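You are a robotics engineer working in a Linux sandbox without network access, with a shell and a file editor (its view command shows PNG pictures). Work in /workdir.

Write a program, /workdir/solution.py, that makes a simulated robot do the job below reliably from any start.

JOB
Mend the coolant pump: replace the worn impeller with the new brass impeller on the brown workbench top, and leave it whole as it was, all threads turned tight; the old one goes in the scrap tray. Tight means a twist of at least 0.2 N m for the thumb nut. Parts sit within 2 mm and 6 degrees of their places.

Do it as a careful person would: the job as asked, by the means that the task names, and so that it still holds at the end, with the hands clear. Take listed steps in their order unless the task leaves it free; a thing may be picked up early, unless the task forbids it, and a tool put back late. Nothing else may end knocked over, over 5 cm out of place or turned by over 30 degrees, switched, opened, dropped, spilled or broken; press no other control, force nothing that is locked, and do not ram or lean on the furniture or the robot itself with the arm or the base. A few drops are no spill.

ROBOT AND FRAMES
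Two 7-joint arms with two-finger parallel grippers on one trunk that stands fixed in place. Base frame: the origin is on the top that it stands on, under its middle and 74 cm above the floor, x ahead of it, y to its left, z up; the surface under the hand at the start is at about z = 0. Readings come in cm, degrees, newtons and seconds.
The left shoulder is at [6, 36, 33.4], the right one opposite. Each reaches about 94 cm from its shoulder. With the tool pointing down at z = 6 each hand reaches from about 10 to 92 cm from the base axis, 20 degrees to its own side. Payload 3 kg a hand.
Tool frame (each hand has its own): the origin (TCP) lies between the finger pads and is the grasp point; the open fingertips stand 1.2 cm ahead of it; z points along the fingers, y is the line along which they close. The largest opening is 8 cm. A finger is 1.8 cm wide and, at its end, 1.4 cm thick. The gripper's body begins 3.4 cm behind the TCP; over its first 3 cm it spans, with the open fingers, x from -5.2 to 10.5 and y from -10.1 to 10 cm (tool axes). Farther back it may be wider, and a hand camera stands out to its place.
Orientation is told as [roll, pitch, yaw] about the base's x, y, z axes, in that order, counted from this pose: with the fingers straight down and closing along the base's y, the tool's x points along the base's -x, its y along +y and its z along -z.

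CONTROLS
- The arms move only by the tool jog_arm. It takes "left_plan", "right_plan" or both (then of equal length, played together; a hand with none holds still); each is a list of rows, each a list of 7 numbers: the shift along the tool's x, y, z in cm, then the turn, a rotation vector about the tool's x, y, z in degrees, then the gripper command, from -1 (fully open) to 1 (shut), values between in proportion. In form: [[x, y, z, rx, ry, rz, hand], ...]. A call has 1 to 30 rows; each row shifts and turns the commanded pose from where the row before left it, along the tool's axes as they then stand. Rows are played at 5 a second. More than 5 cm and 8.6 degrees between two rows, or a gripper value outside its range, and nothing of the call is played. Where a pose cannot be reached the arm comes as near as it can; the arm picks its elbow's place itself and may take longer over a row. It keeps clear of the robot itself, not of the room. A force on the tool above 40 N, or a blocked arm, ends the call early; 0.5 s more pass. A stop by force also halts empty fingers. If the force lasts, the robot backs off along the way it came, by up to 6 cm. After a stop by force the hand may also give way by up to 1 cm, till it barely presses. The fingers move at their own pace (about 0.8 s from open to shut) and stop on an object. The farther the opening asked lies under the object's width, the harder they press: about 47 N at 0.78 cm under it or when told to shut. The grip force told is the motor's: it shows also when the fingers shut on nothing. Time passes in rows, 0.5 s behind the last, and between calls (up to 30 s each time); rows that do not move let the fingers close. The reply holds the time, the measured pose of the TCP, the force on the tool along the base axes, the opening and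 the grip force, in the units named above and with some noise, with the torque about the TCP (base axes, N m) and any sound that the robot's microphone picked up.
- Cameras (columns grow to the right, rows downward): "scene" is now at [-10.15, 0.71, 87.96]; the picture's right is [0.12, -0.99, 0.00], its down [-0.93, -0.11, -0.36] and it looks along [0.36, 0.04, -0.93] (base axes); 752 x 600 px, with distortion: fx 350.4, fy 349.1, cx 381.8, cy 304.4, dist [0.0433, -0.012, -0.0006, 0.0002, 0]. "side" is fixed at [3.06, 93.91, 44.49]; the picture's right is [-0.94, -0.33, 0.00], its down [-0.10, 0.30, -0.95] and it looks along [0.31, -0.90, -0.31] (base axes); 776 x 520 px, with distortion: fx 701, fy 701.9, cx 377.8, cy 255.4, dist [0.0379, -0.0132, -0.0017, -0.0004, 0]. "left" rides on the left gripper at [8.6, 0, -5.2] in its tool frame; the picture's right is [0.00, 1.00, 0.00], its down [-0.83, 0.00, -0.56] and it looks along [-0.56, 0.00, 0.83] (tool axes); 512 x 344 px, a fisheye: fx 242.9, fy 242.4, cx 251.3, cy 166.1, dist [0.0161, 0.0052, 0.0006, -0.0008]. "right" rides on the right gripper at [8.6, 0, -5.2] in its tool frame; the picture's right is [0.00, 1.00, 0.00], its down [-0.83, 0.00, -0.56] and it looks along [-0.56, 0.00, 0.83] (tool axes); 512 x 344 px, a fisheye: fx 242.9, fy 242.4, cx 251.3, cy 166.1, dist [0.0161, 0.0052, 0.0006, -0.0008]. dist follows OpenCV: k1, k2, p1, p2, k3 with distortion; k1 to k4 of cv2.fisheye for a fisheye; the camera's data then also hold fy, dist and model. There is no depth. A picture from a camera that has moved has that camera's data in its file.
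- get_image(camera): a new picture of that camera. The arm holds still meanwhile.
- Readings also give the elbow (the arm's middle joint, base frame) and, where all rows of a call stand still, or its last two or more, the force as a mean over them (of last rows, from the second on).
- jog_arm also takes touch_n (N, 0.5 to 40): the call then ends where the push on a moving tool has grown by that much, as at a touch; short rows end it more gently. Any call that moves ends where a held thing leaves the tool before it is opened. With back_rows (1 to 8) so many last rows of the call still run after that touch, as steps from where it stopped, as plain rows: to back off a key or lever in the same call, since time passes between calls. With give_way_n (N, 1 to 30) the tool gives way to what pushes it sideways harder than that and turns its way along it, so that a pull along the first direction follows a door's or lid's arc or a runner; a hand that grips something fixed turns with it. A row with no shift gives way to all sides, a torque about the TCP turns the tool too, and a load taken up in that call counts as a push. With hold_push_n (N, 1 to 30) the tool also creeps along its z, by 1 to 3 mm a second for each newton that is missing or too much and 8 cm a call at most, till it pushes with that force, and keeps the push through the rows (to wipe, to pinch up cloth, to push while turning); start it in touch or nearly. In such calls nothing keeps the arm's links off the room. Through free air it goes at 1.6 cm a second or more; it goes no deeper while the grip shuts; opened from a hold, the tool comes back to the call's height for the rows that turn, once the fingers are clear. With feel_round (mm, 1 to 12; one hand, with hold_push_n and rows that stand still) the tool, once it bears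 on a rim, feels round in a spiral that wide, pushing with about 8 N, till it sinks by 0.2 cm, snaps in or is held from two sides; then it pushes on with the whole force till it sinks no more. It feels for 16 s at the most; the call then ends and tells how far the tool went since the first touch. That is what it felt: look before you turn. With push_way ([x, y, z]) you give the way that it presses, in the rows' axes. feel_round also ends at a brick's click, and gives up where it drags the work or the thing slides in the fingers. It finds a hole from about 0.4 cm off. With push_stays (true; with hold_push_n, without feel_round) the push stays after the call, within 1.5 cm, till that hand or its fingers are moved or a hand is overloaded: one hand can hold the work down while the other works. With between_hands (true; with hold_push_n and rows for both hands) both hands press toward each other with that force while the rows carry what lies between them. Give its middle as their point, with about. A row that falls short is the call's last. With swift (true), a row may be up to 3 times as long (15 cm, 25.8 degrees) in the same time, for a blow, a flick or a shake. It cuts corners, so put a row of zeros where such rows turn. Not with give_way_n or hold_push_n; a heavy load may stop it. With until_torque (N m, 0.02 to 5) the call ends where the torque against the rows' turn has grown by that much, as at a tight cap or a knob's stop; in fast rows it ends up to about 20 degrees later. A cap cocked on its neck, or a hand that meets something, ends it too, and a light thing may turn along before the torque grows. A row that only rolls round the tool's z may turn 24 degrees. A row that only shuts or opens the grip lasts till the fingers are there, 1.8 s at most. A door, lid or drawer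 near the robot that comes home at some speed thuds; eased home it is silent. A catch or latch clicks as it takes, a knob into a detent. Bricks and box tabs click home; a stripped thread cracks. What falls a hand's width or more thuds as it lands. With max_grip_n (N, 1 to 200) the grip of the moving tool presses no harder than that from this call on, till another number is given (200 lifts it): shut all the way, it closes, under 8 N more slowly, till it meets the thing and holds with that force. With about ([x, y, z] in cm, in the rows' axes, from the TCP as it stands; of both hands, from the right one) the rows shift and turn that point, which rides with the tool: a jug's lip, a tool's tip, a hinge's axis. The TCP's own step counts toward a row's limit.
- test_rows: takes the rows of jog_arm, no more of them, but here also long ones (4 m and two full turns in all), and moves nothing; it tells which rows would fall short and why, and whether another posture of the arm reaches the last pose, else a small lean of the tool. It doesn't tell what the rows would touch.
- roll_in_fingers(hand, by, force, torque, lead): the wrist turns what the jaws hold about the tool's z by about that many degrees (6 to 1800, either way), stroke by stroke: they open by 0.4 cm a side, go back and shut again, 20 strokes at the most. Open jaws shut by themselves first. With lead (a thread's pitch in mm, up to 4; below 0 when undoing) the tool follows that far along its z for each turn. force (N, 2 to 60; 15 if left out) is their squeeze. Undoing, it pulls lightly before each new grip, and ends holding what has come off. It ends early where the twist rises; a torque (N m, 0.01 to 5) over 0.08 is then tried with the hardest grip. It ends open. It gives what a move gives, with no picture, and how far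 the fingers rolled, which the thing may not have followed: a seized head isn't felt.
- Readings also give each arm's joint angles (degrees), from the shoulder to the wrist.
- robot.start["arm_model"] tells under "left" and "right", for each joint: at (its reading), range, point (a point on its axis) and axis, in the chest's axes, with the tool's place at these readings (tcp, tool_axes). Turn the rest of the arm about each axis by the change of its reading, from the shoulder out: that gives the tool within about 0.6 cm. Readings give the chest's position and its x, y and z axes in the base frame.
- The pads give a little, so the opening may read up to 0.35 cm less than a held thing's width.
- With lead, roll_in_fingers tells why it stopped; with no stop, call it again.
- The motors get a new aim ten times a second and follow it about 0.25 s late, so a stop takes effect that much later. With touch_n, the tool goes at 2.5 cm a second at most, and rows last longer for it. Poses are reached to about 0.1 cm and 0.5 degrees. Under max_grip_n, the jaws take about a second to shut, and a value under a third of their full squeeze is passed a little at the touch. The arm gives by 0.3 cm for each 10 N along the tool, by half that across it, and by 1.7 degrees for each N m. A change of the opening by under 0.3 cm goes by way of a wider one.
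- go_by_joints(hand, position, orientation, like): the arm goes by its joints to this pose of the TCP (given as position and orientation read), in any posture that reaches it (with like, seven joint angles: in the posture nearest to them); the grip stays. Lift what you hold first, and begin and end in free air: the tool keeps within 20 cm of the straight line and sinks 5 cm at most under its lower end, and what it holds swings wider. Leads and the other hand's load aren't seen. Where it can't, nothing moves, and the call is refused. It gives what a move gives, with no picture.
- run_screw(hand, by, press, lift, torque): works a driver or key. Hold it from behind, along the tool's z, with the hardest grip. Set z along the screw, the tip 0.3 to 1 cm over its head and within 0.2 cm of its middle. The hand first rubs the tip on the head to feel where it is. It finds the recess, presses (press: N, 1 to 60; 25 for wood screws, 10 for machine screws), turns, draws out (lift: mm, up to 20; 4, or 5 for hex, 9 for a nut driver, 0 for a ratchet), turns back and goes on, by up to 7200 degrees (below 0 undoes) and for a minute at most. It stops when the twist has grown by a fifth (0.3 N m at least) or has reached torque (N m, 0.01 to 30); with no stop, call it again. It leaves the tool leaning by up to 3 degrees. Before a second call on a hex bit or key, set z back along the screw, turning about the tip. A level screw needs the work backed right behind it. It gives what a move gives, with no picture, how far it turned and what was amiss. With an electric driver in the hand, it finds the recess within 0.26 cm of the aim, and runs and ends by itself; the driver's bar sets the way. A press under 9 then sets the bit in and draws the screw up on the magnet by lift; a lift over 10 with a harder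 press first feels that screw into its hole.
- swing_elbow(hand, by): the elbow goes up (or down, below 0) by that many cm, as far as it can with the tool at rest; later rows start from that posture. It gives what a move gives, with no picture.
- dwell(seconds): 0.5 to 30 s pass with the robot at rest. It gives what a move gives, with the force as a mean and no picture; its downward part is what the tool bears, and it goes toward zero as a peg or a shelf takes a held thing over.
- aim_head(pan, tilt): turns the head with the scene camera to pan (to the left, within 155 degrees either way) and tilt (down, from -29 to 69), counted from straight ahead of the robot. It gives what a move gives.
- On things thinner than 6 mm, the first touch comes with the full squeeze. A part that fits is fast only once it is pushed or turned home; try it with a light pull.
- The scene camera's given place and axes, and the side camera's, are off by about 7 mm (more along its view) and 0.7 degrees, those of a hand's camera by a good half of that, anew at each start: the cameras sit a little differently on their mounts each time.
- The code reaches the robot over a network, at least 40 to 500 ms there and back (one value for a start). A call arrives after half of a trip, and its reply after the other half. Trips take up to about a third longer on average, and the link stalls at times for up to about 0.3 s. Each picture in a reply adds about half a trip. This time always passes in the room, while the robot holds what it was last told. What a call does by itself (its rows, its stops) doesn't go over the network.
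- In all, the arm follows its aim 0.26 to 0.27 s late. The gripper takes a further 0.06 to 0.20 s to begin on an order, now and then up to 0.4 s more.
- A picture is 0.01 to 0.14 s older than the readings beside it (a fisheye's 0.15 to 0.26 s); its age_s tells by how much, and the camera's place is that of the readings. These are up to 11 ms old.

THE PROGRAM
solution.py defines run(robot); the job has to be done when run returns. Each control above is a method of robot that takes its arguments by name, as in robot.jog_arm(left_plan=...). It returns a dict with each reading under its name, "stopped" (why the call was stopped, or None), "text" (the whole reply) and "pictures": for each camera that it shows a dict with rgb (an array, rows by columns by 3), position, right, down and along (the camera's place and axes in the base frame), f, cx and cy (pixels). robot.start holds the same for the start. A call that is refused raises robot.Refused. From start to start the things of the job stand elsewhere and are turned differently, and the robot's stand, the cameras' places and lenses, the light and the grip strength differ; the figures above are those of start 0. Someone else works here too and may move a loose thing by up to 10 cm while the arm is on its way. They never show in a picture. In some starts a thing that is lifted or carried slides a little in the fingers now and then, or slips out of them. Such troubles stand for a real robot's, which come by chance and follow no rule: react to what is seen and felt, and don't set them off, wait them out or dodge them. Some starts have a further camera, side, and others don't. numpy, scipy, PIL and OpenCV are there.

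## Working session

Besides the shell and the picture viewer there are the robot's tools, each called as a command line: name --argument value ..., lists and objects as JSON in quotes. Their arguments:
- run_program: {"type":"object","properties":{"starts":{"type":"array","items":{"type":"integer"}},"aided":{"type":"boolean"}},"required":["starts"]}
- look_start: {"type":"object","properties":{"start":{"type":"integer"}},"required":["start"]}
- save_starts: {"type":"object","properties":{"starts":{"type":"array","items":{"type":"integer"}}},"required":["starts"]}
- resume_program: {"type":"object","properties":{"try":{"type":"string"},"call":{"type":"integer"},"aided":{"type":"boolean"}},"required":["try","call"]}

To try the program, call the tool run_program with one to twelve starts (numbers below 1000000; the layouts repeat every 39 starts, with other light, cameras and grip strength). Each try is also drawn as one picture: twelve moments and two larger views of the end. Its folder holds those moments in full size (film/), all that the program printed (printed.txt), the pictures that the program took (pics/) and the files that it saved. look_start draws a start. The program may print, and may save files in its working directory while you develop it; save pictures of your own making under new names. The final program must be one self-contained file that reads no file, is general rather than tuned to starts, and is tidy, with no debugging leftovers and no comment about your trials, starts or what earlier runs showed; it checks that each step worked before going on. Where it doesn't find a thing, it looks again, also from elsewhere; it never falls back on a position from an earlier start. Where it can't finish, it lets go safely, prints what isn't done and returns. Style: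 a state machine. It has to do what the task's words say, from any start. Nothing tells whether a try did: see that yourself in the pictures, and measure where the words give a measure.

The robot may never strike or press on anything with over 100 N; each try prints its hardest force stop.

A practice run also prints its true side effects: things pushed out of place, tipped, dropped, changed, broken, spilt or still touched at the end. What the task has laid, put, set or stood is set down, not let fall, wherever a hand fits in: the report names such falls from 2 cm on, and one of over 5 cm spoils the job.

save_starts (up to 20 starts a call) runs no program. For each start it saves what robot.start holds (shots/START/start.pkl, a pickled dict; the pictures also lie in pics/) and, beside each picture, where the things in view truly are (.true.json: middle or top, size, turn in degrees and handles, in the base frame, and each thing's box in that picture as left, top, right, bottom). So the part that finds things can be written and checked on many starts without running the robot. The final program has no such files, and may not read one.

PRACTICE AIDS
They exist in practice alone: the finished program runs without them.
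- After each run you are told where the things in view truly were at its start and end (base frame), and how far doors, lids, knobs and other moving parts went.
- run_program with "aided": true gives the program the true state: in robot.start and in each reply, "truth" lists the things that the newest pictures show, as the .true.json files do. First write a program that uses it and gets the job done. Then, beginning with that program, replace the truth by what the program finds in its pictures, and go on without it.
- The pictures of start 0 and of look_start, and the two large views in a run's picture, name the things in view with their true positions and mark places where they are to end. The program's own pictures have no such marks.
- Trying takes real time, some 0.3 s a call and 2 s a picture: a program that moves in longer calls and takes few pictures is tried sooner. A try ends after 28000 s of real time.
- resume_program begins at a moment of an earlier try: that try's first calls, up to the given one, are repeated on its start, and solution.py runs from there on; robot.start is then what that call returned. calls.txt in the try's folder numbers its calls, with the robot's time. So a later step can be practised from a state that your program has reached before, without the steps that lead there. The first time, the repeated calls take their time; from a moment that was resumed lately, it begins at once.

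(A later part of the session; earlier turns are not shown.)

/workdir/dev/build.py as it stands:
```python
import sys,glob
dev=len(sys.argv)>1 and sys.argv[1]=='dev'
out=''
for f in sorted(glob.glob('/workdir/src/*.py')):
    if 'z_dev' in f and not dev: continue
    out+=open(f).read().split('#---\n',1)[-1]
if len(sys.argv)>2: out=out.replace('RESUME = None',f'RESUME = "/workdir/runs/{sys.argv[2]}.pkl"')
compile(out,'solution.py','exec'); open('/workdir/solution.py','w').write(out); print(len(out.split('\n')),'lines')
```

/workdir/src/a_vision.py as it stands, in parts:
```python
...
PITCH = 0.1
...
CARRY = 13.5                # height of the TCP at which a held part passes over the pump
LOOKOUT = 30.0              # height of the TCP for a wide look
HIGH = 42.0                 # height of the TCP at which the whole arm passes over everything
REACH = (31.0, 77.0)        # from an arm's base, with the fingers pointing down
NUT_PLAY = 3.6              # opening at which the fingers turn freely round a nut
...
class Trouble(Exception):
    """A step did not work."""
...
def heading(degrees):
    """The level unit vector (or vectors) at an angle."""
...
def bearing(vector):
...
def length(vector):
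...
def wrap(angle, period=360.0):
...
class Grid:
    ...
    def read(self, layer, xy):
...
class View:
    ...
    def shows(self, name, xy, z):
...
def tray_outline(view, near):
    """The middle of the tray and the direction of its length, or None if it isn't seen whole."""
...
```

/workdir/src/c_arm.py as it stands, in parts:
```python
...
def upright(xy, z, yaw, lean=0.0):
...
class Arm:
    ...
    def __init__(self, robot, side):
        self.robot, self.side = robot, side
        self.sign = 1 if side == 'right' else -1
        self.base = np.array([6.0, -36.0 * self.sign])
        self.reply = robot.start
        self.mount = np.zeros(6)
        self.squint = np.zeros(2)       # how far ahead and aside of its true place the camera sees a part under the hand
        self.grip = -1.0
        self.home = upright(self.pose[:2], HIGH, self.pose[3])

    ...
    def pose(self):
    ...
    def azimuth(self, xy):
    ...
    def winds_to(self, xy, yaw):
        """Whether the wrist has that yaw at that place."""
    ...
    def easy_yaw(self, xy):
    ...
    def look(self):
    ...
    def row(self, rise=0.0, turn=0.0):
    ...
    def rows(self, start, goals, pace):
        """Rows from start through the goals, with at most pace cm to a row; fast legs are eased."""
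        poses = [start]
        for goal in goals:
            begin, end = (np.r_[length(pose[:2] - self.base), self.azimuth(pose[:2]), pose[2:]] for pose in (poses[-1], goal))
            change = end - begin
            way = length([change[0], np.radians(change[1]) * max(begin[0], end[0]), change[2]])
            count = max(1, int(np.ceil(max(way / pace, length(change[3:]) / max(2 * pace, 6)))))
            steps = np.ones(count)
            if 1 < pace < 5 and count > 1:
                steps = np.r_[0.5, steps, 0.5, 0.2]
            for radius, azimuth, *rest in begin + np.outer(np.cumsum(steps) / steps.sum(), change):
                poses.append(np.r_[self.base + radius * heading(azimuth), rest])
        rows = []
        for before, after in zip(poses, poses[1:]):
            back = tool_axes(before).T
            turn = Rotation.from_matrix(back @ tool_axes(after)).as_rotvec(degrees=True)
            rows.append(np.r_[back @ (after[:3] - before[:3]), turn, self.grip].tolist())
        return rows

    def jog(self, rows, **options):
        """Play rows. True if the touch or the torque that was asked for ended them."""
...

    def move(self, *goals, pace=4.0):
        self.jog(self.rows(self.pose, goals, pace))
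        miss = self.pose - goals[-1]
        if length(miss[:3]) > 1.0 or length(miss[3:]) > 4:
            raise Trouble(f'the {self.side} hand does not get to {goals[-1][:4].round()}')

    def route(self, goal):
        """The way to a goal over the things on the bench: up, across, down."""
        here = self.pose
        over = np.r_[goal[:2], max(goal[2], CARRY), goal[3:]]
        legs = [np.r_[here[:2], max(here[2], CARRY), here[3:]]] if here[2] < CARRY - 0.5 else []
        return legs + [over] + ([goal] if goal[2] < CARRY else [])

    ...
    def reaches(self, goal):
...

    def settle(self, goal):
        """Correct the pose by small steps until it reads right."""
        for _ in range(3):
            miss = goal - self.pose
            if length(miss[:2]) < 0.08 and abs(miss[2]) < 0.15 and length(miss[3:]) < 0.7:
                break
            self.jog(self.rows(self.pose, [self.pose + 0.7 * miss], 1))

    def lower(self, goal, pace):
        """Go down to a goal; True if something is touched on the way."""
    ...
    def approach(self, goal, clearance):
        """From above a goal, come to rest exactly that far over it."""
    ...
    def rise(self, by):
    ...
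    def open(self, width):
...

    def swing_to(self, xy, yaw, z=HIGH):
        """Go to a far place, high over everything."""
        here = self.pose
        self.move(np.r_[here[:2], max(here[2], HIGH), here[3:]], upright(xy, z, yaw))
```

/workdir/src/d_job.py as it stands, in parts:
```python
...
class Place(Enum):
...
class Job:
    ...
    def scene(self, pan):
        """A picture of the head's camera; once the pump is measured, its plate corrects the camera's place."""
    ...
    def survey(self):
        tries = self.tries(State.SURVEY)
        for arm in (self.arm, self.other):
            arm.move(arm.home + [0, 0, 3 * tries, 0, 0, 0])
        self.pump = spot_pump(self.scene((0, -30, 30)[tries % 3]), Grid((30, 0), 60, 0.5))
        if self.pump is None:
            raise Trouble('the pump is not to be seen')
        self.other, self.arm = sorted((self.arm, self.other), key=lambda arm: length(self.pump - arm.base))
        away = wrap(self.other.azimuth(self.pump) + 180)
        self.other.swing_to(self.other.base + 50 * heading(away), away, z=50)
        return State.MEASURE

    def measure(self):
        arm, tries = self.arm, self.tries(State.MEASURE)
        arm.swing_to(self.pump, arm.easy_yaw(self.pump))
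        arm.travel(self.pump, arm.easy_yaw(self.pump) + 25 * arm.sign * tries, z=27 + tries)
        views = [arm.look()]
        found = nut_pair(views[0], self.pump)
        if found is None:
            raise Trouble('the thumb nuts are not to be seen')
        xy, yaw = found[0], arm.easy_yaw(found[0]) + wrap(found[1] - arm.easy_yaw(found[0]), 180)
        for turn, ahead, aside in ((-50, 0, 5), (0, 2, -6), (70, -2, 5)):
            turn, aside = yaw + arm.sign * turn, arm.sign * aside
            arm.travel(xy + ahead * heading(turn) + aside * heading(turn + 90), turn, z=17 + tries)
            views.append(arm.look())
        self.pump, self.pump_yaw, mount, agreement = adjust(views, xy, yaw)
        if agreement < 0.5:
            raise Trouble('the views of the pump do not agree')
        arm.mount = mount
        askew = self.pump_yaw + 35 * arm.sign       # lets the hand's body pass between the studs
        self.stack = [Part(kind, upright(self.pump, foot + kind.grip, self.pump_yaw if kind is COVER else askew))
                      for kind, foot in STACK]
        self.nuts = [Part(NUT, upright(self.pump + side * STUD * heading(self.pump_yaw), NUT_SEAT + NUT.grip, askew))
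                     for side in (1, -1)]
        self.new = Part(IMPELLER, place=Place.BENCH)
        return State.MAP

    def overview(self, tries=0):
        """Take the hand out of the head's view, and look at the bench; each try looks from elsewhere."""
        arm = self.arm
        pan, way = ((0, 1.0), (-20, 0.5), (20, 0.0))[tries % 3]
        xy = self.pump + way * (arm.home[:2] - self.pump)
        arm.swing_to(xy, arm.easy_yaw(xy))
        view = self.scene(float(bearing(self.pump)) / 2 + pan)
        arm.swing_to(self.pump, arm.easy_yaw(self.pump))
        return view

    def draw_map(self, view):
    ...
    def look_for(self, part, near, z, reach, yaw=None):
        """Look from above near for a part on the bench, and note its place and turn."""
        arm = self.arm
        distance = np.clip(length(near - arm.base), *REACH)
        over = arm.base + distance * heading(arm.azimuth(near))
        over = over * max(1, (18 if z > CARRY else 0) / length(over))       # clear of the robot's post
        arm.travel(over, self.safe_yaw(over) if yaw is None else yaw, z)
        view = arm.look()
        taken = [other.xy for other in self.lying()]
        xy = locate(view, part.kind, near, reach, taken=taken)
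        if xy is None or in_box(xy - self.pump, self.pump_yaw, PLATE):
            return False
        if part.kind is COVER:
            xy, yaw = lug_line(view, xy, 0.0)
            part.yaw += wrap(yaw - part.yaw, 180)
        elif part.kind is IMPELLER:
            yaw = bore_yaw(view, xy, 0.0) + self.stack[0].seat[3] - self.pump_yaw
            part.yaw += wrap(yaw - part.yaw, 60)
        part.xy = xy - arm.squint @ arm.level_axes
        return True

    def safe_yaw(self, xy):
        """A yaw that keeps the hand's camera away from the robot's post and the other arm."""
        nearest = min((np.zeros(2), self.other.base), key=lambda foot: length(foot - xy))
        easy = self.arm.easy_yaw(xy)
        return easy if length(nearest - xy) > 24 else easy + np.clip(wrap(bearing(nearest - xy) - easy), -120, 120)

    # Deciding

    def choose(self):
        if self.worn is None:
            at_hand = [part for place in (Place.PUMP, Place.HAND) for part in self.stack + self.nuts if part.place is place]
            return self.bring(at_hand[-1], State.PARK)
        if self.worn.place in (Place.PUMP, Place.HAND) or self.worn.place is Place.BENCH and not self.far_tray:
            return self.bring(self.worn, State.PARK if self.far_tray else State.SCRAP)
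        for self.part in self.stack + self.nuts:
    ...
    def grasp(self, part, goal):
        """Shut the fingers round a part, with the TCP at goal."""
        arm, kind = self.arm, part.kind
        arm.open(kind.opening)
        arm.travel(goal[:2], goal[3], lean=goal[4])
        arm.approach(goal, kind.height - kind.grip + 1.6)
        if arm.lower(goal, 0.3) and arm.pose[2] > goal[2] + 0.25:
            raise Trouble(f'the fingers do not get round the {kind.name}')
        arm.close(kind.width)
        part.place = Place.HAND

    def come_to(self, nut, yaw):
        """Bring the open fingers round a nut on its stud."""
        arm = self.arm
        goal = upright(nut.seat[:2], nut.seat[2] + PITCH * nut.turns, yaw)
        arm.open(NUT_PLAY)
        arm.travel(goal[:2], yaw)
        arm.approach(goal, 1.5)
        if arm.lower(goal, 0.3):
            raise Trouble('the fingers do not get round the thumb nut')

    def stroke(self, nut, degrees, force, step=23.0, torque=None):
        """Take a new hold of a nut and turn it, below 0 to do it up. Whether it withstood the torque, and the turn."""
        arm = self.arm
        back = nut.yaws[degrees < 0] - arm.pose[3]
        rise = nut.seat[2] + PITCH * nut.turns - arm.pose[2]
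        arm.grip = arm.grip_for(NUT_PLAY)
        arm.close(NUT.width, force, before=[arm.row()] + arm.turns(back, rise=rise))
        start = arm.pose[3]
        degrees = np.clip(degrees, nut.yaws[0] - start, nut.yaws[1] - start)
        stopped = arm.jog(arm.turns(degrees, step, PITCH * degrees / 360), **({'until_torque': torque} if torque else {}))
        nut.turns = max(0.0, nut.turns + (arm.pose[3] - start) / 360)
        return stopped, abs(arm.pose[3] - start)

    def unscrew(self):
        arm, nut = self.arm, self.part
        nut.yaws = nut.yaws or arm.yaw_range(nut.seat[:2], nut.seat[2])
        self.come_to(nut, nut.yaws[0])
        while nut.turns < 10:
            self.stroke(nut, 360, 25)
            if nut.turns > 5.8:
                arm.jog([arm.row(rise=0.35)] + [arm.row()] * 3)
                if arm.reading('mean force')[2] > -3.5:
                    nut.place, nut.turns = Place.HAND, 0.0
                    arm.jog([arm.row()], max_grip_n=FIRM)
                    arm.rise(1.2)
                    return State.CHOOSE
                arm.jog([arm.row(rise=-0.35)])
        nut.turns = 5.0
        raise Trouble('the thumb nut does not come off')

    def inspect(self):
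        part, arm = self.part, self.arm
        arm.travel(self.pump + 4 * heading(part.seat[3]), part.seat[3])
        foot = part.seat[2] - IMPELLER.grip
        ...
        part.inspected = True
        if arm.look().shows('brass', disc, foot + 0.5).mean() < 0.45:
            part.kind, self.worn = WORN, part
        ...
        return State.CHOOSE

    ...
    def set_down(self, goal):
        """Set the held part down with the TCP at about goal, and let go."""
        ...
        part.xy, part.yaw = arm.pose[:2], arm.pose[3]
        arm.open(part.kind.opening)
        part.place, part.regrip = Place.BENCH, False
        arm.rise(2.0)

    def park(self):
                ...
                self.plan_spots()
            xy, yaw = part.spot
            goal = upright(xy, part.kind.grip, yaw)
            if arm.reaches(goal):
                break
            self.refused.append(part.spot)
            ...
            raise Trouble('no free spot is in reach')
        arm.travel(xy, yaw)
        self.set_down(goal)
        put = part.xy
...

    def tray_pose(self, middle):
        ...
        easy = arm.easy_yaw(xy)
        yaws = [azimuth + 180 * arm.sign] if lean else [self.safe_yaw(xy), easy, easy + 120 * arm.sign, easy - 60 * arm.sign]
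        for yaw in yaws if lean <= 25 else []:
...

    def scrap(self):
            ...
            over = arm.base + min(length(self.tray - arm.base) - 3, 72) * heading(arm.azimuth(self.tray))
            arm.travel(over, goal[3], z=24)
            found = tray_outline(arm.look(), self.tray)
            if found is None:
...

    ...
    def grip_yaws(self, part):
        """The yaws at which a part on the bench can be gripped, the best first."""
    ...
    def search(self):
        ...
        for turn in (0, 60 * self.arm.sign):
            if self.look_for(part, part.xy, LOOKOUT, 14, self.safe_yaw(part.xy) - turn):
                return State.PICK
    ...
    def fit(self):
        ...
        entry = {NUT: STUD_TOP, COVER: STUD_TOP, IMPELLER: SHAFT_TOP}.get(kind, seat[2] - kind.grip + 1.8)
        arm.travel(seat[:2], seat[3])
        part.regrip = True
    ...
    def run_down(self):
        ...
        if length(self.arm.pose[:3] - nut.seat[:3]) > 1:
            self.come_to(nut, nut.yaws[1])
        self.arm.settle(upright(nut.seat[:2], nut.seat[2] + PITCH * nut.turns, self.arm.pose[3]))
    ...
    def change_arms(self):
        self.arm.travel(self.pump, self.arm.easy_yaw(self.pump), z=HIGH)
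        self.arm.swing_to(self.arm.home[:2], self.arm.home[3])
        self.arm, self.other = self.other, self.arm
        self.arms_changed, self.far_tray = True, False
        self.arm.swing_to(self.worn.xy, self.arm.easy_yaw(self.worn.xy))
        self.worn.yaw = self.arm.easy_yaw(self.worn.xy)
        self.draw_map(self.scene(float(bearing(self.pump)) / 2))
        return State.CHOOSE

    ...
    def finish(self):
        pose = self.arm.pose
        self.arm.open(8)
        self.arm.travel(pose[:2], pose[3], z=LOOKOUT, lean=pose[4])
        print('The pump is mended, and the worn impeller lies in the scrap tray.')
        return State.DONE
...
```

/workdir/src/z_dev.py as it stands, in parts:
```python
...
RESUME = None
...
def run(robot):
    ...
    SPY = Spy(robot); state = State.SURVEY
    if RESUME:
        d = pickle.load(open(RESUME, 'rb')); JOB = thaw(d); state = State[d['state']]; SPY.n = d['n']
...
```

View /workdir/runs/019_start5/film.png

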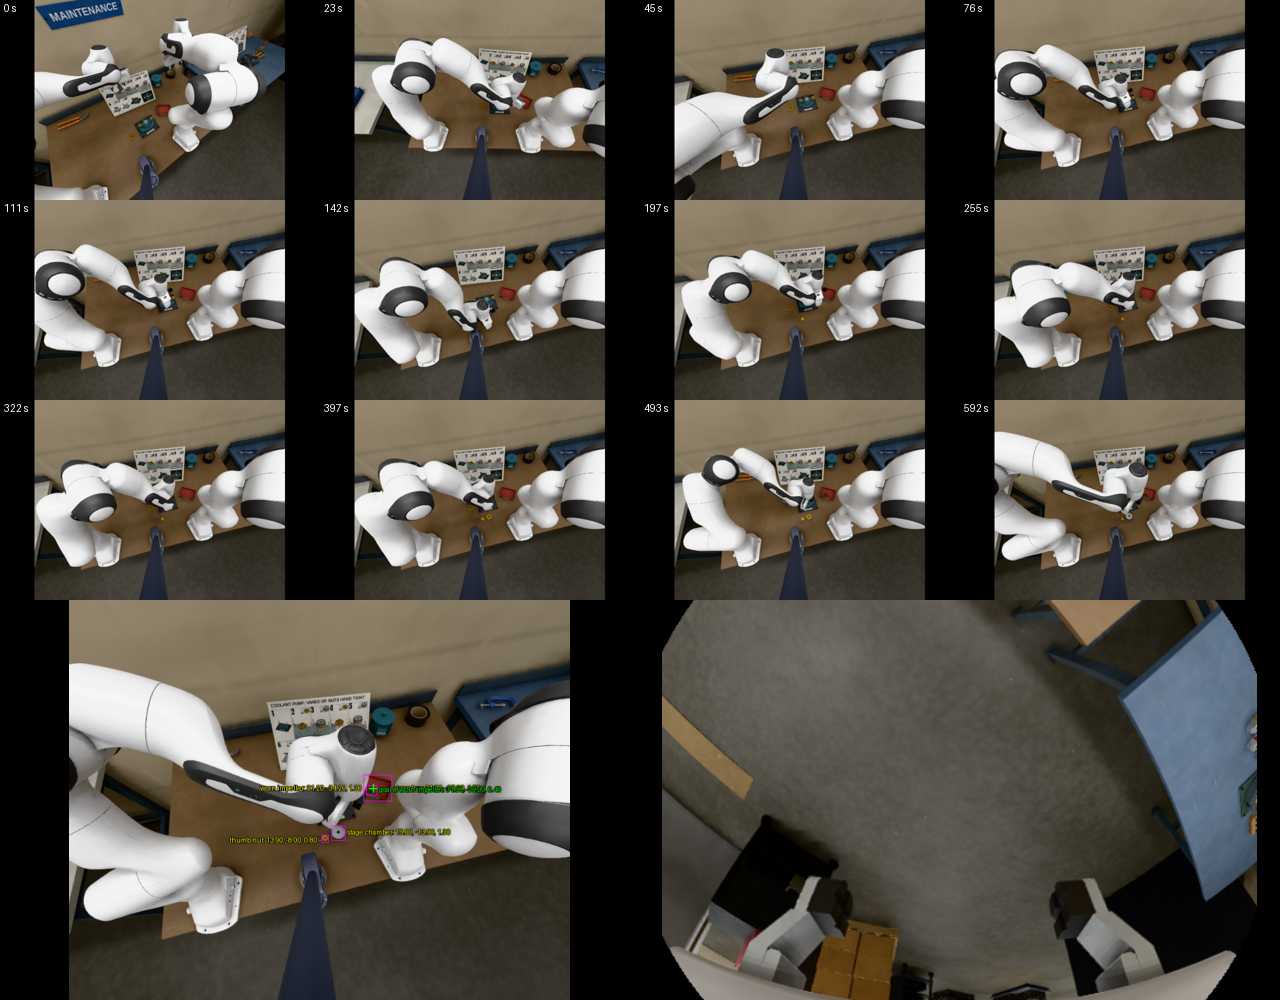

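```bash
cd /workdir; sed -n 12,16p runs/019_start0/log.txt | cut -c100-400; sed -n '/call 183 /,/call 218 /p' runs/019_start5/log.txt | cut -c1-175;  grep -E "^==|SEEN|PRINT|ADJ" runs/019_start38/log.txt | cut -c1-150 | head -50
```

```text
l [13, -20, 61]  right hand out of reach, approached as far as the arm can: row 1 (row 1: the arm would meet the other arm; short by 1.4 cm and 0.0 degrees)


== PICK impeller call 183 t 419.2 cpu 2
  184 test 4 None
  185 t423.0 jog_12  [26.45, -0.01, 13.24] [-0.2, -0.2, -40.5] F [0.2, 0.1, -0.4] Tz 0.0 gap 3.3 0.1 el [15, 31, 65]  
  186 t423.9 jog_1  [26.44, -0.03, 13.25] [-0.2, -0.1, -40.6] F [0.04, 0.14, 0.09] Tz 0.0 gap 3.3 0.0 el [15, 31, 65]  
  187 image left
SEEN 187 impeller 13.5 True err [ 0.09 -0.11] yaw -0.2 true [26.5, -0.6, 0.9] 0
  188 t426.4 jog_6  [26.58, -0.79, 13.56] [0.3, 0.1, -19.4] F [0.3, -0.5, 0.1] Tz 0.07 gap 3.3 0.2 el [13, 30, 65]  
  189 t431.3 jog_21 touch=4 [26.65, -0.83, 3.34] [-0.2, 0.1, -19.0] F [0.0, -0.2, -0.1] Tz 0.03 gap 3.3 0.1 el [24, 26, 59]  
  190 t432.3 jog_1  [26.63, -0.81, 3.3] [-0.2, 0.1, -19.0] F [0.5, -0.4, -1.1] Tz 0.0 gap 3.3 0.0 el [24, 26, 59]  
  191 t433.2 jog_1  [26.58, -0.64, 3.23] [0.2, -0.2, -19.2] F [0.0, 0.5, 0.1] Tz 0.0 gap 3.3 0.0 el [24, 26, 59]  
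  192 t434.8 jog_4 touch=4 [26.55, -0.77, 2.14] [0.1, -0.2, -19.3] F [0.5, -0.7, 0.4] Tz 0.0 gap 3.3 0.1 el [25, 25, 58]  
  193 t436.1 jog_1 max_g=60 [26.55, -0.75, 2.15] [0.1, -0.2, -19.3] F [0.11, 0.18, 0.02] Tz 0.01 gap 1.76 44.0 el [25, 25, 58]  
== FIT impeller call 193 t 436.1 cpu 2
  194 t441.5 jog_23  [27.45, -14.92, 13.49] [-0.1, -0.2, -124.8] F [-1.1, 0.0, -0.7] Tz -0.01 gap 1.74 43.9 el [29, 27, 55]  
  195 t444.2 jog_10 touch=4 [27.5, -14.86, 9.01] [0.0, -0.1, -125.2] F [0.2, 0.6, -1.6] Tz 0.01 gap 1.75 43.8 el [30, 25, 53]  
  196 t445.1 jog_1  [27.46, -14.95, 8.88] [0.2, 0.0, -125.3] F [0.0, -0.1, -1.0] Tz 0.03 gap 1.75 44.5 el [30, 25, 53]  
  197 t447.1 jog_19 touch=4 [27.42, -15.1, 7.91] [0.2, 0.0, -124.8] F [-0.2, -0.6, -1.3] Tz -0.01 gap 1.75 44.7 el [30, 25, 52] STOP stopped in row 6 (left hand): the force  
  198 t451.5 jog_18 hold_=7 [27.41, -15.12, 4.36] [0.2, 0.0, -124.8] F [-0.34, -0.59, 0.92] Tz 0.02 gap 1.75 43.8 el [31, 23, 50]  
  199 t454.7 jog_10 until=0.07 [27.43, -15.15, 4.36] [0.1, 0.2, -118.0] F [-0.3, -1.2, -0.1] Tz -0.03 gap 1.79 43.9 el [31, 23, 51] STOP stopped in row 6 (left hand): the torq
  200 t457.6 jog_16 until=0.07 [27.41, -15.13, 4.36] [0.0, 0.2, -131.8] F [-0.1, 0.3, -0.2] Tz 0.03 gap 1.79 44.0 el [30, 23, 50] STOP stopped in row 10 (left hand): the torqu
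  201 t459.2 jog_4  [27.44, -15.15, 4.36] [0.1, 0.1, -125.0] F [-0.1, -0.4, -0.6] Tz 0.02 gap 1.79 44.1 el [31, 23, 50]  
  202 t460.5 jog_1  [27.44, -15.15, 4.35] [0.1, 0.2, -125.0] F [0.11, -0.04, 0.09] Tz -0.01 gap 2.89 0.1 el [31, 23, 50]  
== PICK chamber call 202 t 460.5 cpu 2
  203 t461.9 jog_1  [27.44, -15.14, 4.35] [0.1, 0.2, -125.0] F [-0.04, -0.02, -0.23] Tz 0.0 gap 7.17 0.0 el [31, 23, 50]  
  204 test 7 None
  205 t468.3 jog_27  [40.75, -20.09, 13.36] [0.1, 0.2, 15.2] F [0.6, -0.7, -0.4] Tz -0.03 gap 7.17 0.1 el [26, 20, 54]  
  206 t469.3 jog_1  [40.76, -20.1, 13.36] [0.0, 0.2, 15.2] F [-0.14, 0.17, -0.14] Tz 0.0 gap 7.17 0.1 el [26, 20, 54]  
  207 image left
SEEN 207 chamber 13.5 True err [ 0.03 -0.04] yaw -3.8 true [40.9, -20.1, 1.3] 0
  208 t470.6 jog_1  [40.93, -20.02, 13.52] [0.0, 0.2, 15.2] F [0.7, -0.3, 0.1] Tz 0.03 gap 7.17 0.0 el [26, 20, 54]  
  209 t475.1 jog_19 touch=4 [40.99, -20.26, 4.1] [-0.1, -0.2, 15.2] F [0.1, -0.2, 0.2] Tz -0.02 gap 7.17 0.0 el [28, 18, 49]  
  210 t476.1 jog_1  [40.9, -20.12, 4.13] [-0.1, -0.2, 15.2] F [0.4, -0.7, -0.2] Tz -0.01 gap 7.17 0.2 el [28, 18, 49]  
  211 t478.4 jog_8 touch=4 [40.96, -20.2, 1.68] [0.2, 0.3, 15.2] F [-0.7, 0.0, 0.4] Tz -0.02 gap 7.17 0.1 el [29, 17, 48]  
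  212 t480.3 jog_1 max_g=60 [40.96, -20.21, 1.69] [0.1, 0.2, 15.2] F [0.02, 0.16, 0.08] Tz -0.04 gap 5.77 44.2 el [29, 17, 48]  
== FIT chamber call 212 t 480.3 cpu 2
  213 t486.5 jog_27  [27.51, -14.96, 13.64] [0.0, 0.5, -124.6] F [0.5, 0.3, -0.8] Tz 0.0 gap 5.77 43.5 el [28, 27, 56]  
  214 t490.2 jog_15 touch=4 [27.5, -15.13, 6.13] [0.1, 0.0, -125.1] F [-0.4, -0.5, -0.9] Tz -0.02 gap 5.77 44.2 el [30, 24, 52]  
  215 t491.2 jog_1  [27.39, -14.97, 6.32] [0.1, 0.0, -125.1] F [-0.2, 0.7, -1.7] Tz 0.02 gap 5.77 44.3 el [30, 24, 52]  
  216 t493.0 jog_11 touch=4 [27.44, -14.93, 5.48] [0.1, 0.0, -125.2] F [-0.2, -4.1, -1.8] Tz 0.01 gap 5.77 43.7 el [30, 24, 52] STOP stopped in row 6 (left hand): the force  
  217 t495.9 jog_10 hold_=7 [27.46, -15.03, 3.86] [0.1, -0.1, -125.1] F [-0.22, -1.16, 1.52] Tz 0.01 gap 5.77 44.1 el [31, 23, 51]  
  218 t497.9 jog_1  [27.46, -15.03, 3.85] [0.1, 0.0, -125.1] F [-0.04, -0.18, 0.11] Tz -0.02 gap 6.74 0.0 el [31, 23, 51]  
== PICK impeller call 218 t 497.9 cpu 2
== SURVEY None call 0 t 0 cpu 0
== MEASURE None call 6 t 13.0 cpu 1
ADJUST 4 [ 30.06 -19.48] -45.28 [ 0.12  0.32 -0.4 ] [ 0.7  -0.11  0.39] 0.76 [30.0, -19.5, 7.9]
== MAP None call 19 t 32.0 cpu 1
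SEEN 26 impeller 30.0 True err [ 0.4  -0.36] yaw -4.5 true [18.4, -10.9, 0.9] 0
== UNSCREW thumb nut call 26 t 47.6 cpu 1
== PARK thumb nut call 51 t 120.2 cpu 1
SEEN 60 thumb nut 13.5 True err [-0.04 -0.03] yaw -11.6 true [36.0, -34.0, 0.8] 0
== UNSCREW thumb nut call 60 t 138.3 cpu 2
== PARK thumb nut call 86 t 214.5 cpu 2
SEEN 95 thumb nut 13.5 True err [ 0.01 -0.06] yaw 3.8 true [37.9, -31.1, 0.8] 0
== LIFT_OFF cover call 95 t 231.8 cpu 2
== PARK cover call 102 t 244.2 cpu 2
SEEN 111 cover 13.5 True err [0.03 0.09] yaw -0.4 true [14.0, -17.1, 1.3] 0
== LIFT_OFF chamber call 111 t 258.8 cpu 2
== PARK chamber call 117 t 270.4 cpu 2
SEEN 128 chamber 13.5 True err [-0.06 -0.16] yaw -5.4 true [19.0, -3.9, 1.3] 0
== INSPECT impeller call 128 t 290.6 cpu 4
== LIFT_OFF impeller call 131 t 295.5 cpu 4
== PARK impeller call 138 t 306.0 cpu 4
SEEN 147 impeller 13.5 True err [-0.07 -0.01] yaw 1.6 true [14.0, -7.0, 0.9] 0
== LIFT_OFF chamber call 147 t 322.7 cpu 4
== PARK chamber call 153 t 337.5 cpu 4
SEEN 162 chamber 13.5 True err [-0.07 -0.  ] yaw -5.2 true [44.9, -20.2, 1.3] 0
== INSPECT impeller call 162 t 355.3 cpu 4
== LIFT_OFF worn impeller call 165 t 360.7 cpu 4
== SCRAP worn impeller call 173 t 372.7 cpu 4
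== PARK worn impeller call 173 t 372.7 cpu 4
SEEN 182 worn impeller 13.5 True err [ 0.16 -0.1 ] yaw 25.0 true [44.0, -26.0, 0.9] 0
== PICK impeller call 182 t 388.1 cpu 5
SEEN 186 impeller 13.5 True err [ 0.1  -0.09] yaw 1.0 true [18.4, -10.9, 0.9] 0
== FIT impeller call 190 t 400.2 cpu 5
== PICK chamber call 199 t 419.1 cpu 5
SEEN 204 chamber 13.5 True err [-0.01  0.03] yaw -5.2 true [44.9, -20.2, 1.3] 0
== FIT chamber call 208 t 436.3 cpu 5
== PICK impeller call 213 t 451.5 cpu 5
SEEN 218 impeller 13.5 True err [-0.09 -0.05] yaw 1.2 true [14.0, -7.0, 0.9] 0
PRINT pick: the fingers shut to 5.75 cm instead of 1.86 cm
== PICK impeller call 224 t 468.1 cpu 5
SEEN 229 impeller 13.5 True err [-0.09 -0.01] yaw -0.3 true [14.0, -7.0, 0.9] 0
PRINT pick: the fingers shut to 5.78 cm instead of 1.86 cm
== PICK impeller call 236 t 482.7 cpu 5
SEEN 241 impeller 13.5 True err [-0.07 -0.02] yaw -0.1 true [14.0, -7.0, 0.9] 0
PRINT pick: the fingers shut to 5.77 cm instead of 1.86 cm
== PICK impeller call 247 t 497.2 cpu 5
SEEN 252 impeller 13.5 True err [-0.08 -0.02] yaw -1.9 true [14.0, -7.0, 0.9] 0
PRINT pick: the fingers shut to 5.74 cm instead of 1.86 cm
== PICK impeller call 257 t 510.4 cpu 5
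SEEN 262 impeller 13.5 True err [-0.11  0.01] yaw -2.2 true [14.0, -7.0, 0.9] 0
PRINT pick: the fingers do not get round the impeller
```

View /workdir/runs/019_start0/film.png

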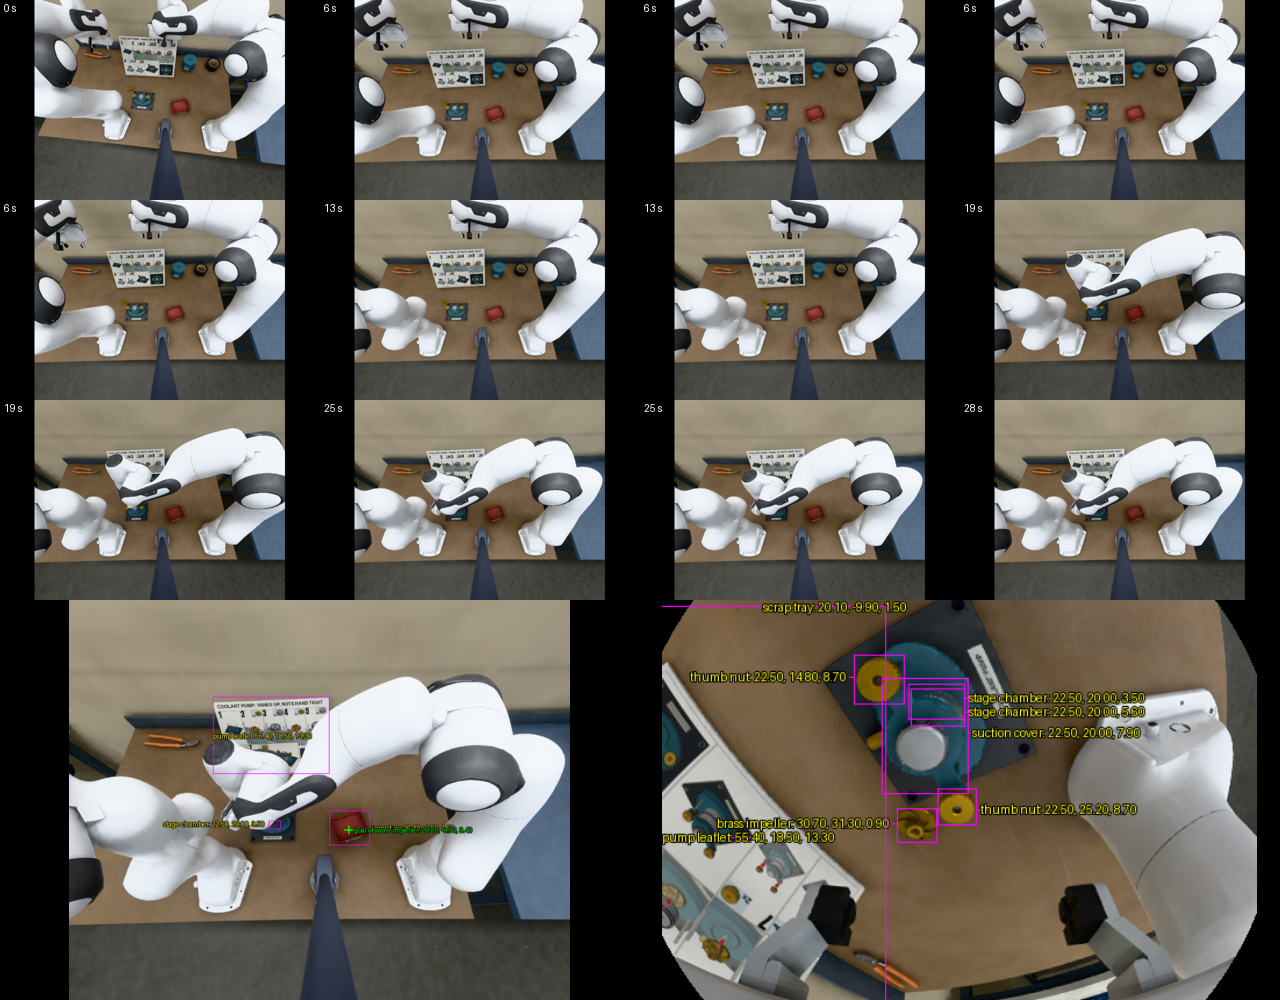

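```bash
cd /workdir; cat > dev/ed.py <<'E'
J='/workdir/src/d_job.py'; A='/workdir/src/c_arm.py'; V='/workdir/src/a_vision.py'; B='/workdir/src/b_bench.py'; Z='/workdir/src/z_dev.py'
def sub(f,a,b,n=1):
    s=open(f).read(); assert s.count(a)>=1,(f,a); s=s.replace(a,b) if n==0 else s.replace(a,b,n); open(f,'w').write(s)
def between(f,a,b,new):
    s=open(f).read(); i=s.index(a); j=s.index(b,i); open(f,'w').write(s[:i]+new+s[j:])
E
cd dev; python - <<'E'
from ed import *
sub(A,"        self.grip = -1.0\n","        self.hub = None                 # a place where the hand has room to turn\n        self.grip = -1.0\n")
sub(A,"""            count = max(1, int(np.ceil(max(way / pace, length(change[3:]) / max(2 * pace, 6)))))
""","""            if goal is not goals[-1] and way < 0.4 and length(change[3:]) < 1:
                continue
            count = max(1, int(np.ceil(max(way / pace, length(change[3:]) / max(2 * pace, 6)))))
""")
between(A,"    def move(self","    def settle",'''    def move(self, *goals):
        """Go through the goals; where that falls short, come back out."""
        start = self.pose
        self.jog(self.rows(start, goals, 4))
        miss = self.pose - goals[-1]
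        if length(miss[:3]) > 1.0 or length(miss[3:]) > 4:
            self.jog(self.rows(self.pose, [goals[0] if len(goals) > 1 else start], 4))
            raise Trouble(f'the {self.side} hand does not get to {goals[-1][:4].round()}')

    def first_short(self, rows):
        """The number of rows that can be played before one falls short."""
        short = self.robot.test_rows(**{f'{self.side}_plan': rows}).get(f'{self.side} hand would fall short')
        return int(re.search(r'\\d+', short).group()) - 1 if short else len(rows)

    def route(self, goal):
        """The way over the things on the bench to above a goal that is in reach, or None. It may turn at the hub."""
        up, over = (np.r_[pose[:2], max(pose[2], CARRY), pose[3:]] for pose in (self.pose, goal))
        for detour in ([], [upright(self.hub, max(up[2], over[2]), pose[3]) for pose in (up, over)]):
            way = [up, *detour, over]
            rows = self.rows(self.pose, way + [goal], 20)[:30]
            if self.first_short(rows) == len(rows):
                return way
        return None

    def reach_first(self, goals):
        """Go to above the first of some goals that is in reach, and return it; None if there is none."""
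        for goal in goals:
            way = self.route(goal)
            if way:
                self.move(*way)
                return goal
        return None

    def travel(self, *goals):
        goal = self.reach_first(goals)
        if goal is None:
            raise Trouble(f'the {self.side} hand does not reach {goals[0][:4].round()}')
        return goal

    def obstacle(self, xy):
        """The way from a place to the robot's post or the other arm, whichever is nearer."""
        return min((-xy, self.base * [1, -1] - xy), key=length)

    def safe_yaw(self, xy):
        """A yaw that keeps the hand's camera away from the rest of the robot."""
        easy, obstacle = self.easy_yaw(xy), self.obstacle(xy)
        return easy if length(obstacle) > 24 else easy + np.clip(wrap(bearing(obstacle) - easy), -120, 120)

    def look_from(self, xy, z, yaw):
        """A view from over a place, or from as near to it as the hand gets."""
        xy = self.base + np.clip(length(xy - self.base), *REACH) * heading(self.azimuth(xy))
        away = -heading(bearing(self.obstacle(xy)))
        self.travel(*(upright(xy + back * away, z, yaw) for back in range(0, 16, 3)))
        return self.look()

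    def yaw_range(self, z):
        """The yaws through which the hand can turn at a height under its present place."""
        *xy, height, yaw, _, _ = self.pose
        ends = []
        for step in (-12, 12):
            turns = [self.row(turn=step) for k in range(1, 30) if self.winds_to(np.array(xy), yaw + k * step)]
            free = self.first_short([self.row(rise=z - height)] + turns) - 1
            ends.append(yaw + step * (free if free == len(turns) else free - 0.5))
        if ends[1] - ends[0] < 40:
            raise Trouble('the hand has no room to turn')
        return ends

''')
between(A,"    def swing_to(self","        here = self.pose",'''    def swing_to(self, xy, yaw, z=HIGH):
        """Go to a far place, high over everything."""
''')
sub(A,"""        here = self.pose
        self.move(np.r_[here[:2], max(here[2], HIGH), here[3:]], upright(xy, z, yaw))""","""        if self.pose[2] < HIGH - 1:
            self.travel(upright(self.hub, HIGH, self.easy_yaw(self.hub)))
        self.move(upright(xy, z, yaw))""")
sub(A,"self.hub = None                 #","self.hub = self.pose[:2]        #")
sub(J,"""        away = wrap(self.other.azimuth(self.pump) + 180)
""","""        for arm in (self.arm, self.other):
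            arm.hub = arm.base + max(length(self.pump - arm.base) - 6, REACH[0] + 5) * heading(arm.azimuth(self.pump))
        away = wrap(self.other.azimuth(self.pump) + 180)
""")
between(J,"        arm.swing_to(self.pump, arm.easy_yaw(self.pump))\n        arm.travel(self.pump, arm.easy_yaw(self.pump) + 25","        found = nut_pair",'''        arm.swing_to(arm.hub, arm.easy_yaw(arm.hub))
        views = [arm.look_from(self.pump, 27 + tries, arm.easy_yaw(self.pump) + 25 * arm.sign * tries)]
''')
sub(J,"""            arm.travel(xy + ahead * heading(turn) + aside * heading(turn + 90), turn, z=17 + tries)
            views.append(arm.look())
""","""            views.append(arm.look_from(xy + ahead * heading(turn) + aside * heading(turn + 90), 17 + tries, turn))
""")
sub(J,"xy = self.pump + way * (arm.home[:2] - self.pump)","xy = arm.hub + way * (arm.home[:2] - arm.hub)")
sub(J,"""        arm.swing_to(self.pump, arm.easy_yaw(self.pump))
        return view""","""        arm.swing_to(arm.hub, arm.easy_yaw(arm.hub))
        return view""")
between(J,"        distance = np.clip(length(near - arm.base), *REACH)","        taken = ","        view = arm.look_from(near, z, arm.safe_yaw(near) if yaw is None else yaw)\n")
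between(J,"    def safe_yaw(self","    # Deciding","")
sub(J,"self.safe_yaw(xy)","arm.safe_yaw(xy)")
sub(J,"self.safe_yaw(part.xy)","self.arm.safe_yaw(part.xy)")
sub(J,"""        arm.open(kind.opening)
        arm.travel(goal[:2], goal[3], lean=goal[4])
""","""        arm.travel(goal)
        arm.open(kind.opening)
""")
between(J,"    def come_to(self","    def stroke",'''    def come_to(self, nut):
        """Bring the open fingers round a nut on its stud."""
        arm, xy = self.arm, nut.seat[:2]
        yaws = [np.clip(arm.pose[3], *nut.yaws)] if nut.yaws else arm.safe_yaw(xy) + np.array([0, -30, 30, -60, 60])
        goal = arm.travel(*(upright(xy, nut.seat[2] + PITCH * nut.turns, yaw) for yaw in yaws))
        nut.yaws = nut.yaws or arm.yaw_range(goal[2])
        arm.open(NUT_PLAY)
        arm.approach(goal, 1.5)
        if arm.lower(goal, 0.3):
            raise Trouble('the fingers do not get round the thumb nut')

''')
sub(J,"""        nut.yaws = nut.yaws or arm.yaw_range(nut.seat[:2], nut.seat[2])
        self.come_to(nut, nut.yaws[0])""","        self.come_to(nut)")
sub(J,"self.come_to(nut, nut.yaws[1])","self.come_to(nut)",0)
sub(J,"arm.travel(self.pump + 4 * heading(part.seat[3]), part.seat[3])","view = arm.look_from(self.pump + 4 * heading(part.seat[3]), CARRY, part.seat[3])")
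sub(J,"if arm.look().shows('brass', disc","if view.shows('brass', disc")
sub(J,"        part.place, part.regrip = Place.BENCH, False\n        arm.rise(2.0)\n","        part.place, part.regrip = Place.BENCH, False\n")
sub(J,"""            xy, yaw = part.spot
            goal = upright(xy, part.kind.grip, yaw)
            if arm.reaches(goal):
                break""","""            goal = arm.reach_first([upright(part.spot[0], part.kind.grip, part.spot[1])])
            if goal is not None:
                break""")
sub(J,"        arm.travel(xy, yaw)\n        self.set_down(goal)","        self.set_down(goal)")
sub(J,"            if arm.reaches(goal):\n                return goal","            if arm.route(goal):\n                return goal")
sub(J,"""            arm.travel(over, goal[3], z=24)
            found = tray_outline(arm.look(), self.tray)""","""            found = tray_outline(arm.look_from(over, 24, goal[3]), self.tray)""")
sub(J,"arm.travel(goal[:2], goal[3], lean=goal[4])","arm.travel(goal)",0)
sub(J,"""        arm.open(part.kind.opening)
        yaw = next((yaw for yaw in self.grip_yaws(part)[:6] if arm.reaches(upright(part.xy, part.kind.grip, yaw))), None)""",
"""        yaw = next((yaw for yaw in self.grip_yaws(part)[:8] if arm.route(upright(part.xy, part.kind.grip, yaw))), None)""")
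sub(J,"arm.travel(seat[:2], seat[3])","arm.travel(seat)")
sub(J,"""        self.arm.travel(self.pump, self.arm.easy_yaw(self.pump), z=HIGH)
        self.arm.swing_to(self.arm.home""","""        self.arm.swing_to(self.arm.home""")
sub(J,"""        pose = self.arm.pose
        self.arm.open(8)
        self.arm.travel(pose[:2], pose[3], z=LOOKOUT, lean=pose[4])
""","""        self.arm.swing_to(self.arm.hub, self.arm.easy_yaw(self.arm.hub))
""")
sub(Z,"    if RESUME:","    if RESUME and robot.start['t'] > 0:")
E
cd ..; grep -n "travel\|reaches" src/d_job.py; python dev/build.py dev
```

```text
29:    CHANGE_ARMS = auto()    # for a tray that only the other arm reaches
220:        arm.travel(goal)
232:        goal = arm.travel(*(upright(xy, nut.seat[2] + PITCH * nut.turns, yaw) for yaw in yaws))
372:                raise Trouble('neither arm reaches the scrap tray')
375:        arm.travel(goal)
377:        arm.travel(goal)
433:        arm.travel(seat)
1274 lines
```

```bash
cd /workdir/dev; python - <<'E'
from ed import *
sub(J,"""        for arm in (self.arm, self.other):
            arm.hub = arm.base + max(length(self.pump - arm.base) - 6, REACH[0] + 5) * heading(arm.azimuth(self.pump))
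""","""        self.arm.hub = self.pump - 6 * heading(self.arm.azimuth(self.pump))
""")
sub(J,"""        self.arm.swing_to(self.worn.xy, self.arm.easy_yaw(self.worn.xy))
        self.worn.yaw = self.arm.easy_yaw(self.worn.xy)
        self.draw_map(self.scene(float(bearing(self.pump)) / 2))
""","""        self.arm.hub = self.worn.xy
        self.worn.yaw = self.arm.easy_yaw(self.worn.xy)
        self.draw_map(self.overview())
""")
E
cd ..; python dev/build.py dev; python dev/layouts.py | sed -e 's/ch2 //' -e 's/  */ /g'
```

```text
1273 lines
 0 P[22.5 20. ] y-90 leaf nut 22.9 ctr 23.1 imp [30.7 31.3] L25 R72 P14 post44 leaf14
 1 P[ 30.1 -19.4] y-45 leaf nut 15.4 ctr 16.7 tray [ 53.9 -39.7] L90 R48 leaf23 imp [ 12.8 -15.1] L52 R22 P18 post20 leaf22
 2 P[ 22.5 -10. ] y-90 leaf nut 25.5 ctr 25.9 tray [ 33.4 -30.1] L72 R28 leaf14 imp [15.5 7.5] L30 R45 P19 post17 leaf34
 3 P[ 30. -19.5] y-45 leaf nut 22.9 ctr 23.3 tray [ 47.9 -41.4] L88 R42 leaf28 imp [14.3 -8.3] L45 R29 P19 post17 leaf25
 4 P[ 30. -19.5] y-45 leaf nut 17.3 ctr 18.2 tray [ 52.3 -41.8] L91 R47 leaf26 imp [21.7 -8. ] L47 R32 P14 post23 leaf14
 5 P[ 27.5 -15. ] y-90 leaf nut 21.5 ctr 22.0 tray [ 31.7 -35.8] L76 R26 leaf16 imp [26.5 -0.6] L42 R41 P14 post27 leaf25
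 6 P[ 27.5 -15. ] y-90 leaf nut 14.2 ctr 15.5 tray [ 35. -39.5] L81 R29 leaf15 imp [24.5 1.9] L39 R42 P17 post25 leaf22
 7 P[ 22.5 -10. ] y-90 leaf nut 24.6 ctr 25.7 tray [ 26.9 -37.5] L76 R21 leaf28 imp [ 9.7 -12.1] L48 R24 P13 post16 leaf39
 8 P[ 30.1 -19.4] y-45 leaf nut 15.7 ctr 16.6 tray [ 43.7 -40.2] L85 R38 leaf26 imp [ 16.1 -14.2] L51 R24 P15 post21 leaf20
 9 P[ 30. -19.5] y-45 leaf nut 13.3 ctr 14.2 tray [ 41.1 -35.6] L80 R35 leaf21 imp [ 9.4 -8.1] L44 R28 P24 post12 leaf17
10 P[ 30.1 -19.4] y-45 leaf nut 17.2 ctr 18.7 tray [ 43.1 -37.7] L83 R37 leaf29 imp [10.6 -5.3] L42 R31 P24 post12 leaf16
11 P[ 27.5 -15. ] y-90 leaf nut 16.3 ctr 17.3 tray [ 26.8 -38.7] L78 R21 leaf15 imp [36.1 3.4] L44 R50 P20 post36 leaf12
12 P[ 27.5 -20. ] y-90 leaf nut 21.8 ctr 22.8 tray [ 45.8 -47.4] L92 R41 leaf16 imp [15.6 -0.6] L38 R37 P23 post16 leaf30
13 P[ 22.5 -20. ] y-90 leaf nut 20.3 ctr 21.6 tray [ 24.6 -38.9] L77 R19 leaf17 imp [9.9 0.1] L36 R36 P24 post10 leaf39
14 P[ 27.5 -15. ] y-90 leaf nut 13.9 ctr 15.0 tray [ 29.8 -38.6] L78 R24 leaf21 imp [27.2 5.2] L37 R46 P20 post28 leaf20
15 P[ 30. -19.5] y-45 leaf nut 11.6 ctr 13.0 tray [ 57.4 -35.1] L88 R51 leaf16 imp [19.3 -8.9] L47 R30 P15 post21 leaf9
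16 P[ 30. -19.5] y-45 leaf nut 19.2 ctr 21.0 tray [ 52.2 -39.7] L89 R46 leaf30 imp [ 15.6 -13.2] L50 R25 P16 post20 leaf21
17 P[ 27.5 -15. ] y-90 leaf nut 24.9 ctr 24.9 tray [ 36.8 -37.3] L80 R31 leaf17 imp [13.3 -1.9] L39 R35 P19 post13 leaf39
18 P[ 27.5 -20. ] y-90 leaf nut 23.7 ctr 24.1 tray [ 33.4 -45.3] L86 R29 leaf19 imp [33.1 -5.5] L50 R41 P16 post34 leaf20
19 P[ 27.5 -20. ] y-90 leaf nut 22.2 ctr 22.5 tray [ 36.6 -39.6] L82 R31 leaf17 imp [ 12.6 -12.4] L49 R25 P17 post18 leaf37
20 P[ 27.5 -15. ] y-90 leaf nut 24.0 ctr 24.3 tray [ 36.4 -34.8] L77 R30 leaf17 imp [24.1 2.1] L38 R42 P17 post24 leaf27
21 P[ 27.5 -25. ] y-90 leaf nut 20.5 ctr 21.9 tray [ 28.3 -49.3] L88 R26 leaf27 imp [37.9 -0.8] L49 R48 P26 post38 leaf12
22 P[ 27.5 -15. ] y-90 leaf nut 21.5 ctr 21.6 tray [ 35.5 -34.4] L76 R30 leaf14 imp [26.5 9.5] L34 R50 P25 post28 leaf23
23 P[ 27.5 -20. ] y-90 leaf nut 21.8 ctr 21.8 tray [ 28.1 -43.7] L83 R23 leaf22 imp [29. 2.2] L41 R45 P22 post29 leaf20
24 P[ 30. -19.5] y-45 leaf nut 20.7 ctr 22.2 tray [ 48.3 -40.7] L88 R43 leaf32 imp [ 11. -20.3] L57 R16 P19 post23 leaf32
25 P[ 27.5 -15. ] y-90 leaf nut 22.1 ctr 22.7 tray [ 27.1 -34.2] L73 R21 leaf25 imp [25.5 -0.8] L42 R40 P14 post26 leaf23
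26 P[ 27.5 -15. ] y-90 leaf nut 23.5 ctr 24.6 tray [ 31.2 -41.3] L81 R26 leaf19 imp [14.8 4.4] L33 R41 P23 post15 leaf41
27 P[ 30. -19.5] y-45 leaf nut 13.9 ctr 14.8 tray [ 54.5 -39.8] L90 R49 leaf21 imp [16.2 -6.1] L43 R32 P19 post17 leaf11
28 P[ 27.5 -15. ] y-90 leaf nut 20.1 ctr 21.4 imp [16.7 -4.7] L42 R33 P15 post17 leaf35
29 P[ 22.5 -25. ] y-90 leaf nut 22.8 ctr 22.9 tray [ 33.2 -56.2] L96 R34 leaf19 imp [16. -8.8] L46 R29 P17 post18 leaf30
30 P[ 30. -19.5] y-45 leaf nut 18.3 ctr 19.7 tray [ 59.5 -30.1] L85 R54 leaf16 imp [18. 1.4] L37 R39 P24 post18 leaf8
31 P[ 27.5 -15. ] y-90 leaf nut 20.1 ctr 20.3 tray [ 32.5 -45.1] L85 R28 leaf20 imp [36.4 3.6] L44 R50 P21 post37 leaf10
32 P[ 27.5 -20. ] y-90 leaf nut 17.3 ctr 18.5 tray [ 34.4 -45.4] L86 R30 leaf12 imp [26.1 2.4] L39 R43 P22 post26 leaf25
33 P[ 30. -19.5] y-45 leaf nut 17.1 ctr 17.2 tray [ 42.2 -36.6] L81 R36 leaf21 imp [16.6 -9.2] L46 R29 P17 post19 leaf19
34 P[ 30.1 -19.4] y-45 leaf nut 24.0 ctr 24.3 tray [ 45. -41.6] L87 R39 leaf29 imp [21.6 -5.2] L44 R35 P17 post22 leaf21
35 P[ 30.1 -19.4] y-45 leaf nut 18.2 ctr 19.1 tray [ 45.6 -38.6] L84 R40 leaf18 imp [15.6 -0.5] L38 R37 P24 post16 leaf20
36 P[ 22.5 -20. ] y-90 leaf nut 25.8 ctr 26.4 tray [ 34.1 -40.7] L82 R28 leaf18 imp [32.2 -7.2] L51 R39 P16 post33 leaf15
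37 P[ 27.5 -25. ] y-90 leaf nut 18.0 ctr 18.1 tray [ 30.7 -48.5] L88 R28 leaf16 imp [ 19.1 -10.3] L48 R29 P17 post22 leaf26
38 P[ 30. -19.5] y-45 leaf nut 12.3 ctr 13.6 tray [ 56.4 -35.2] L87 R50 leaf16 imp [ 18.4 -10.9] L49 R28 P14 post21 leaf12
```

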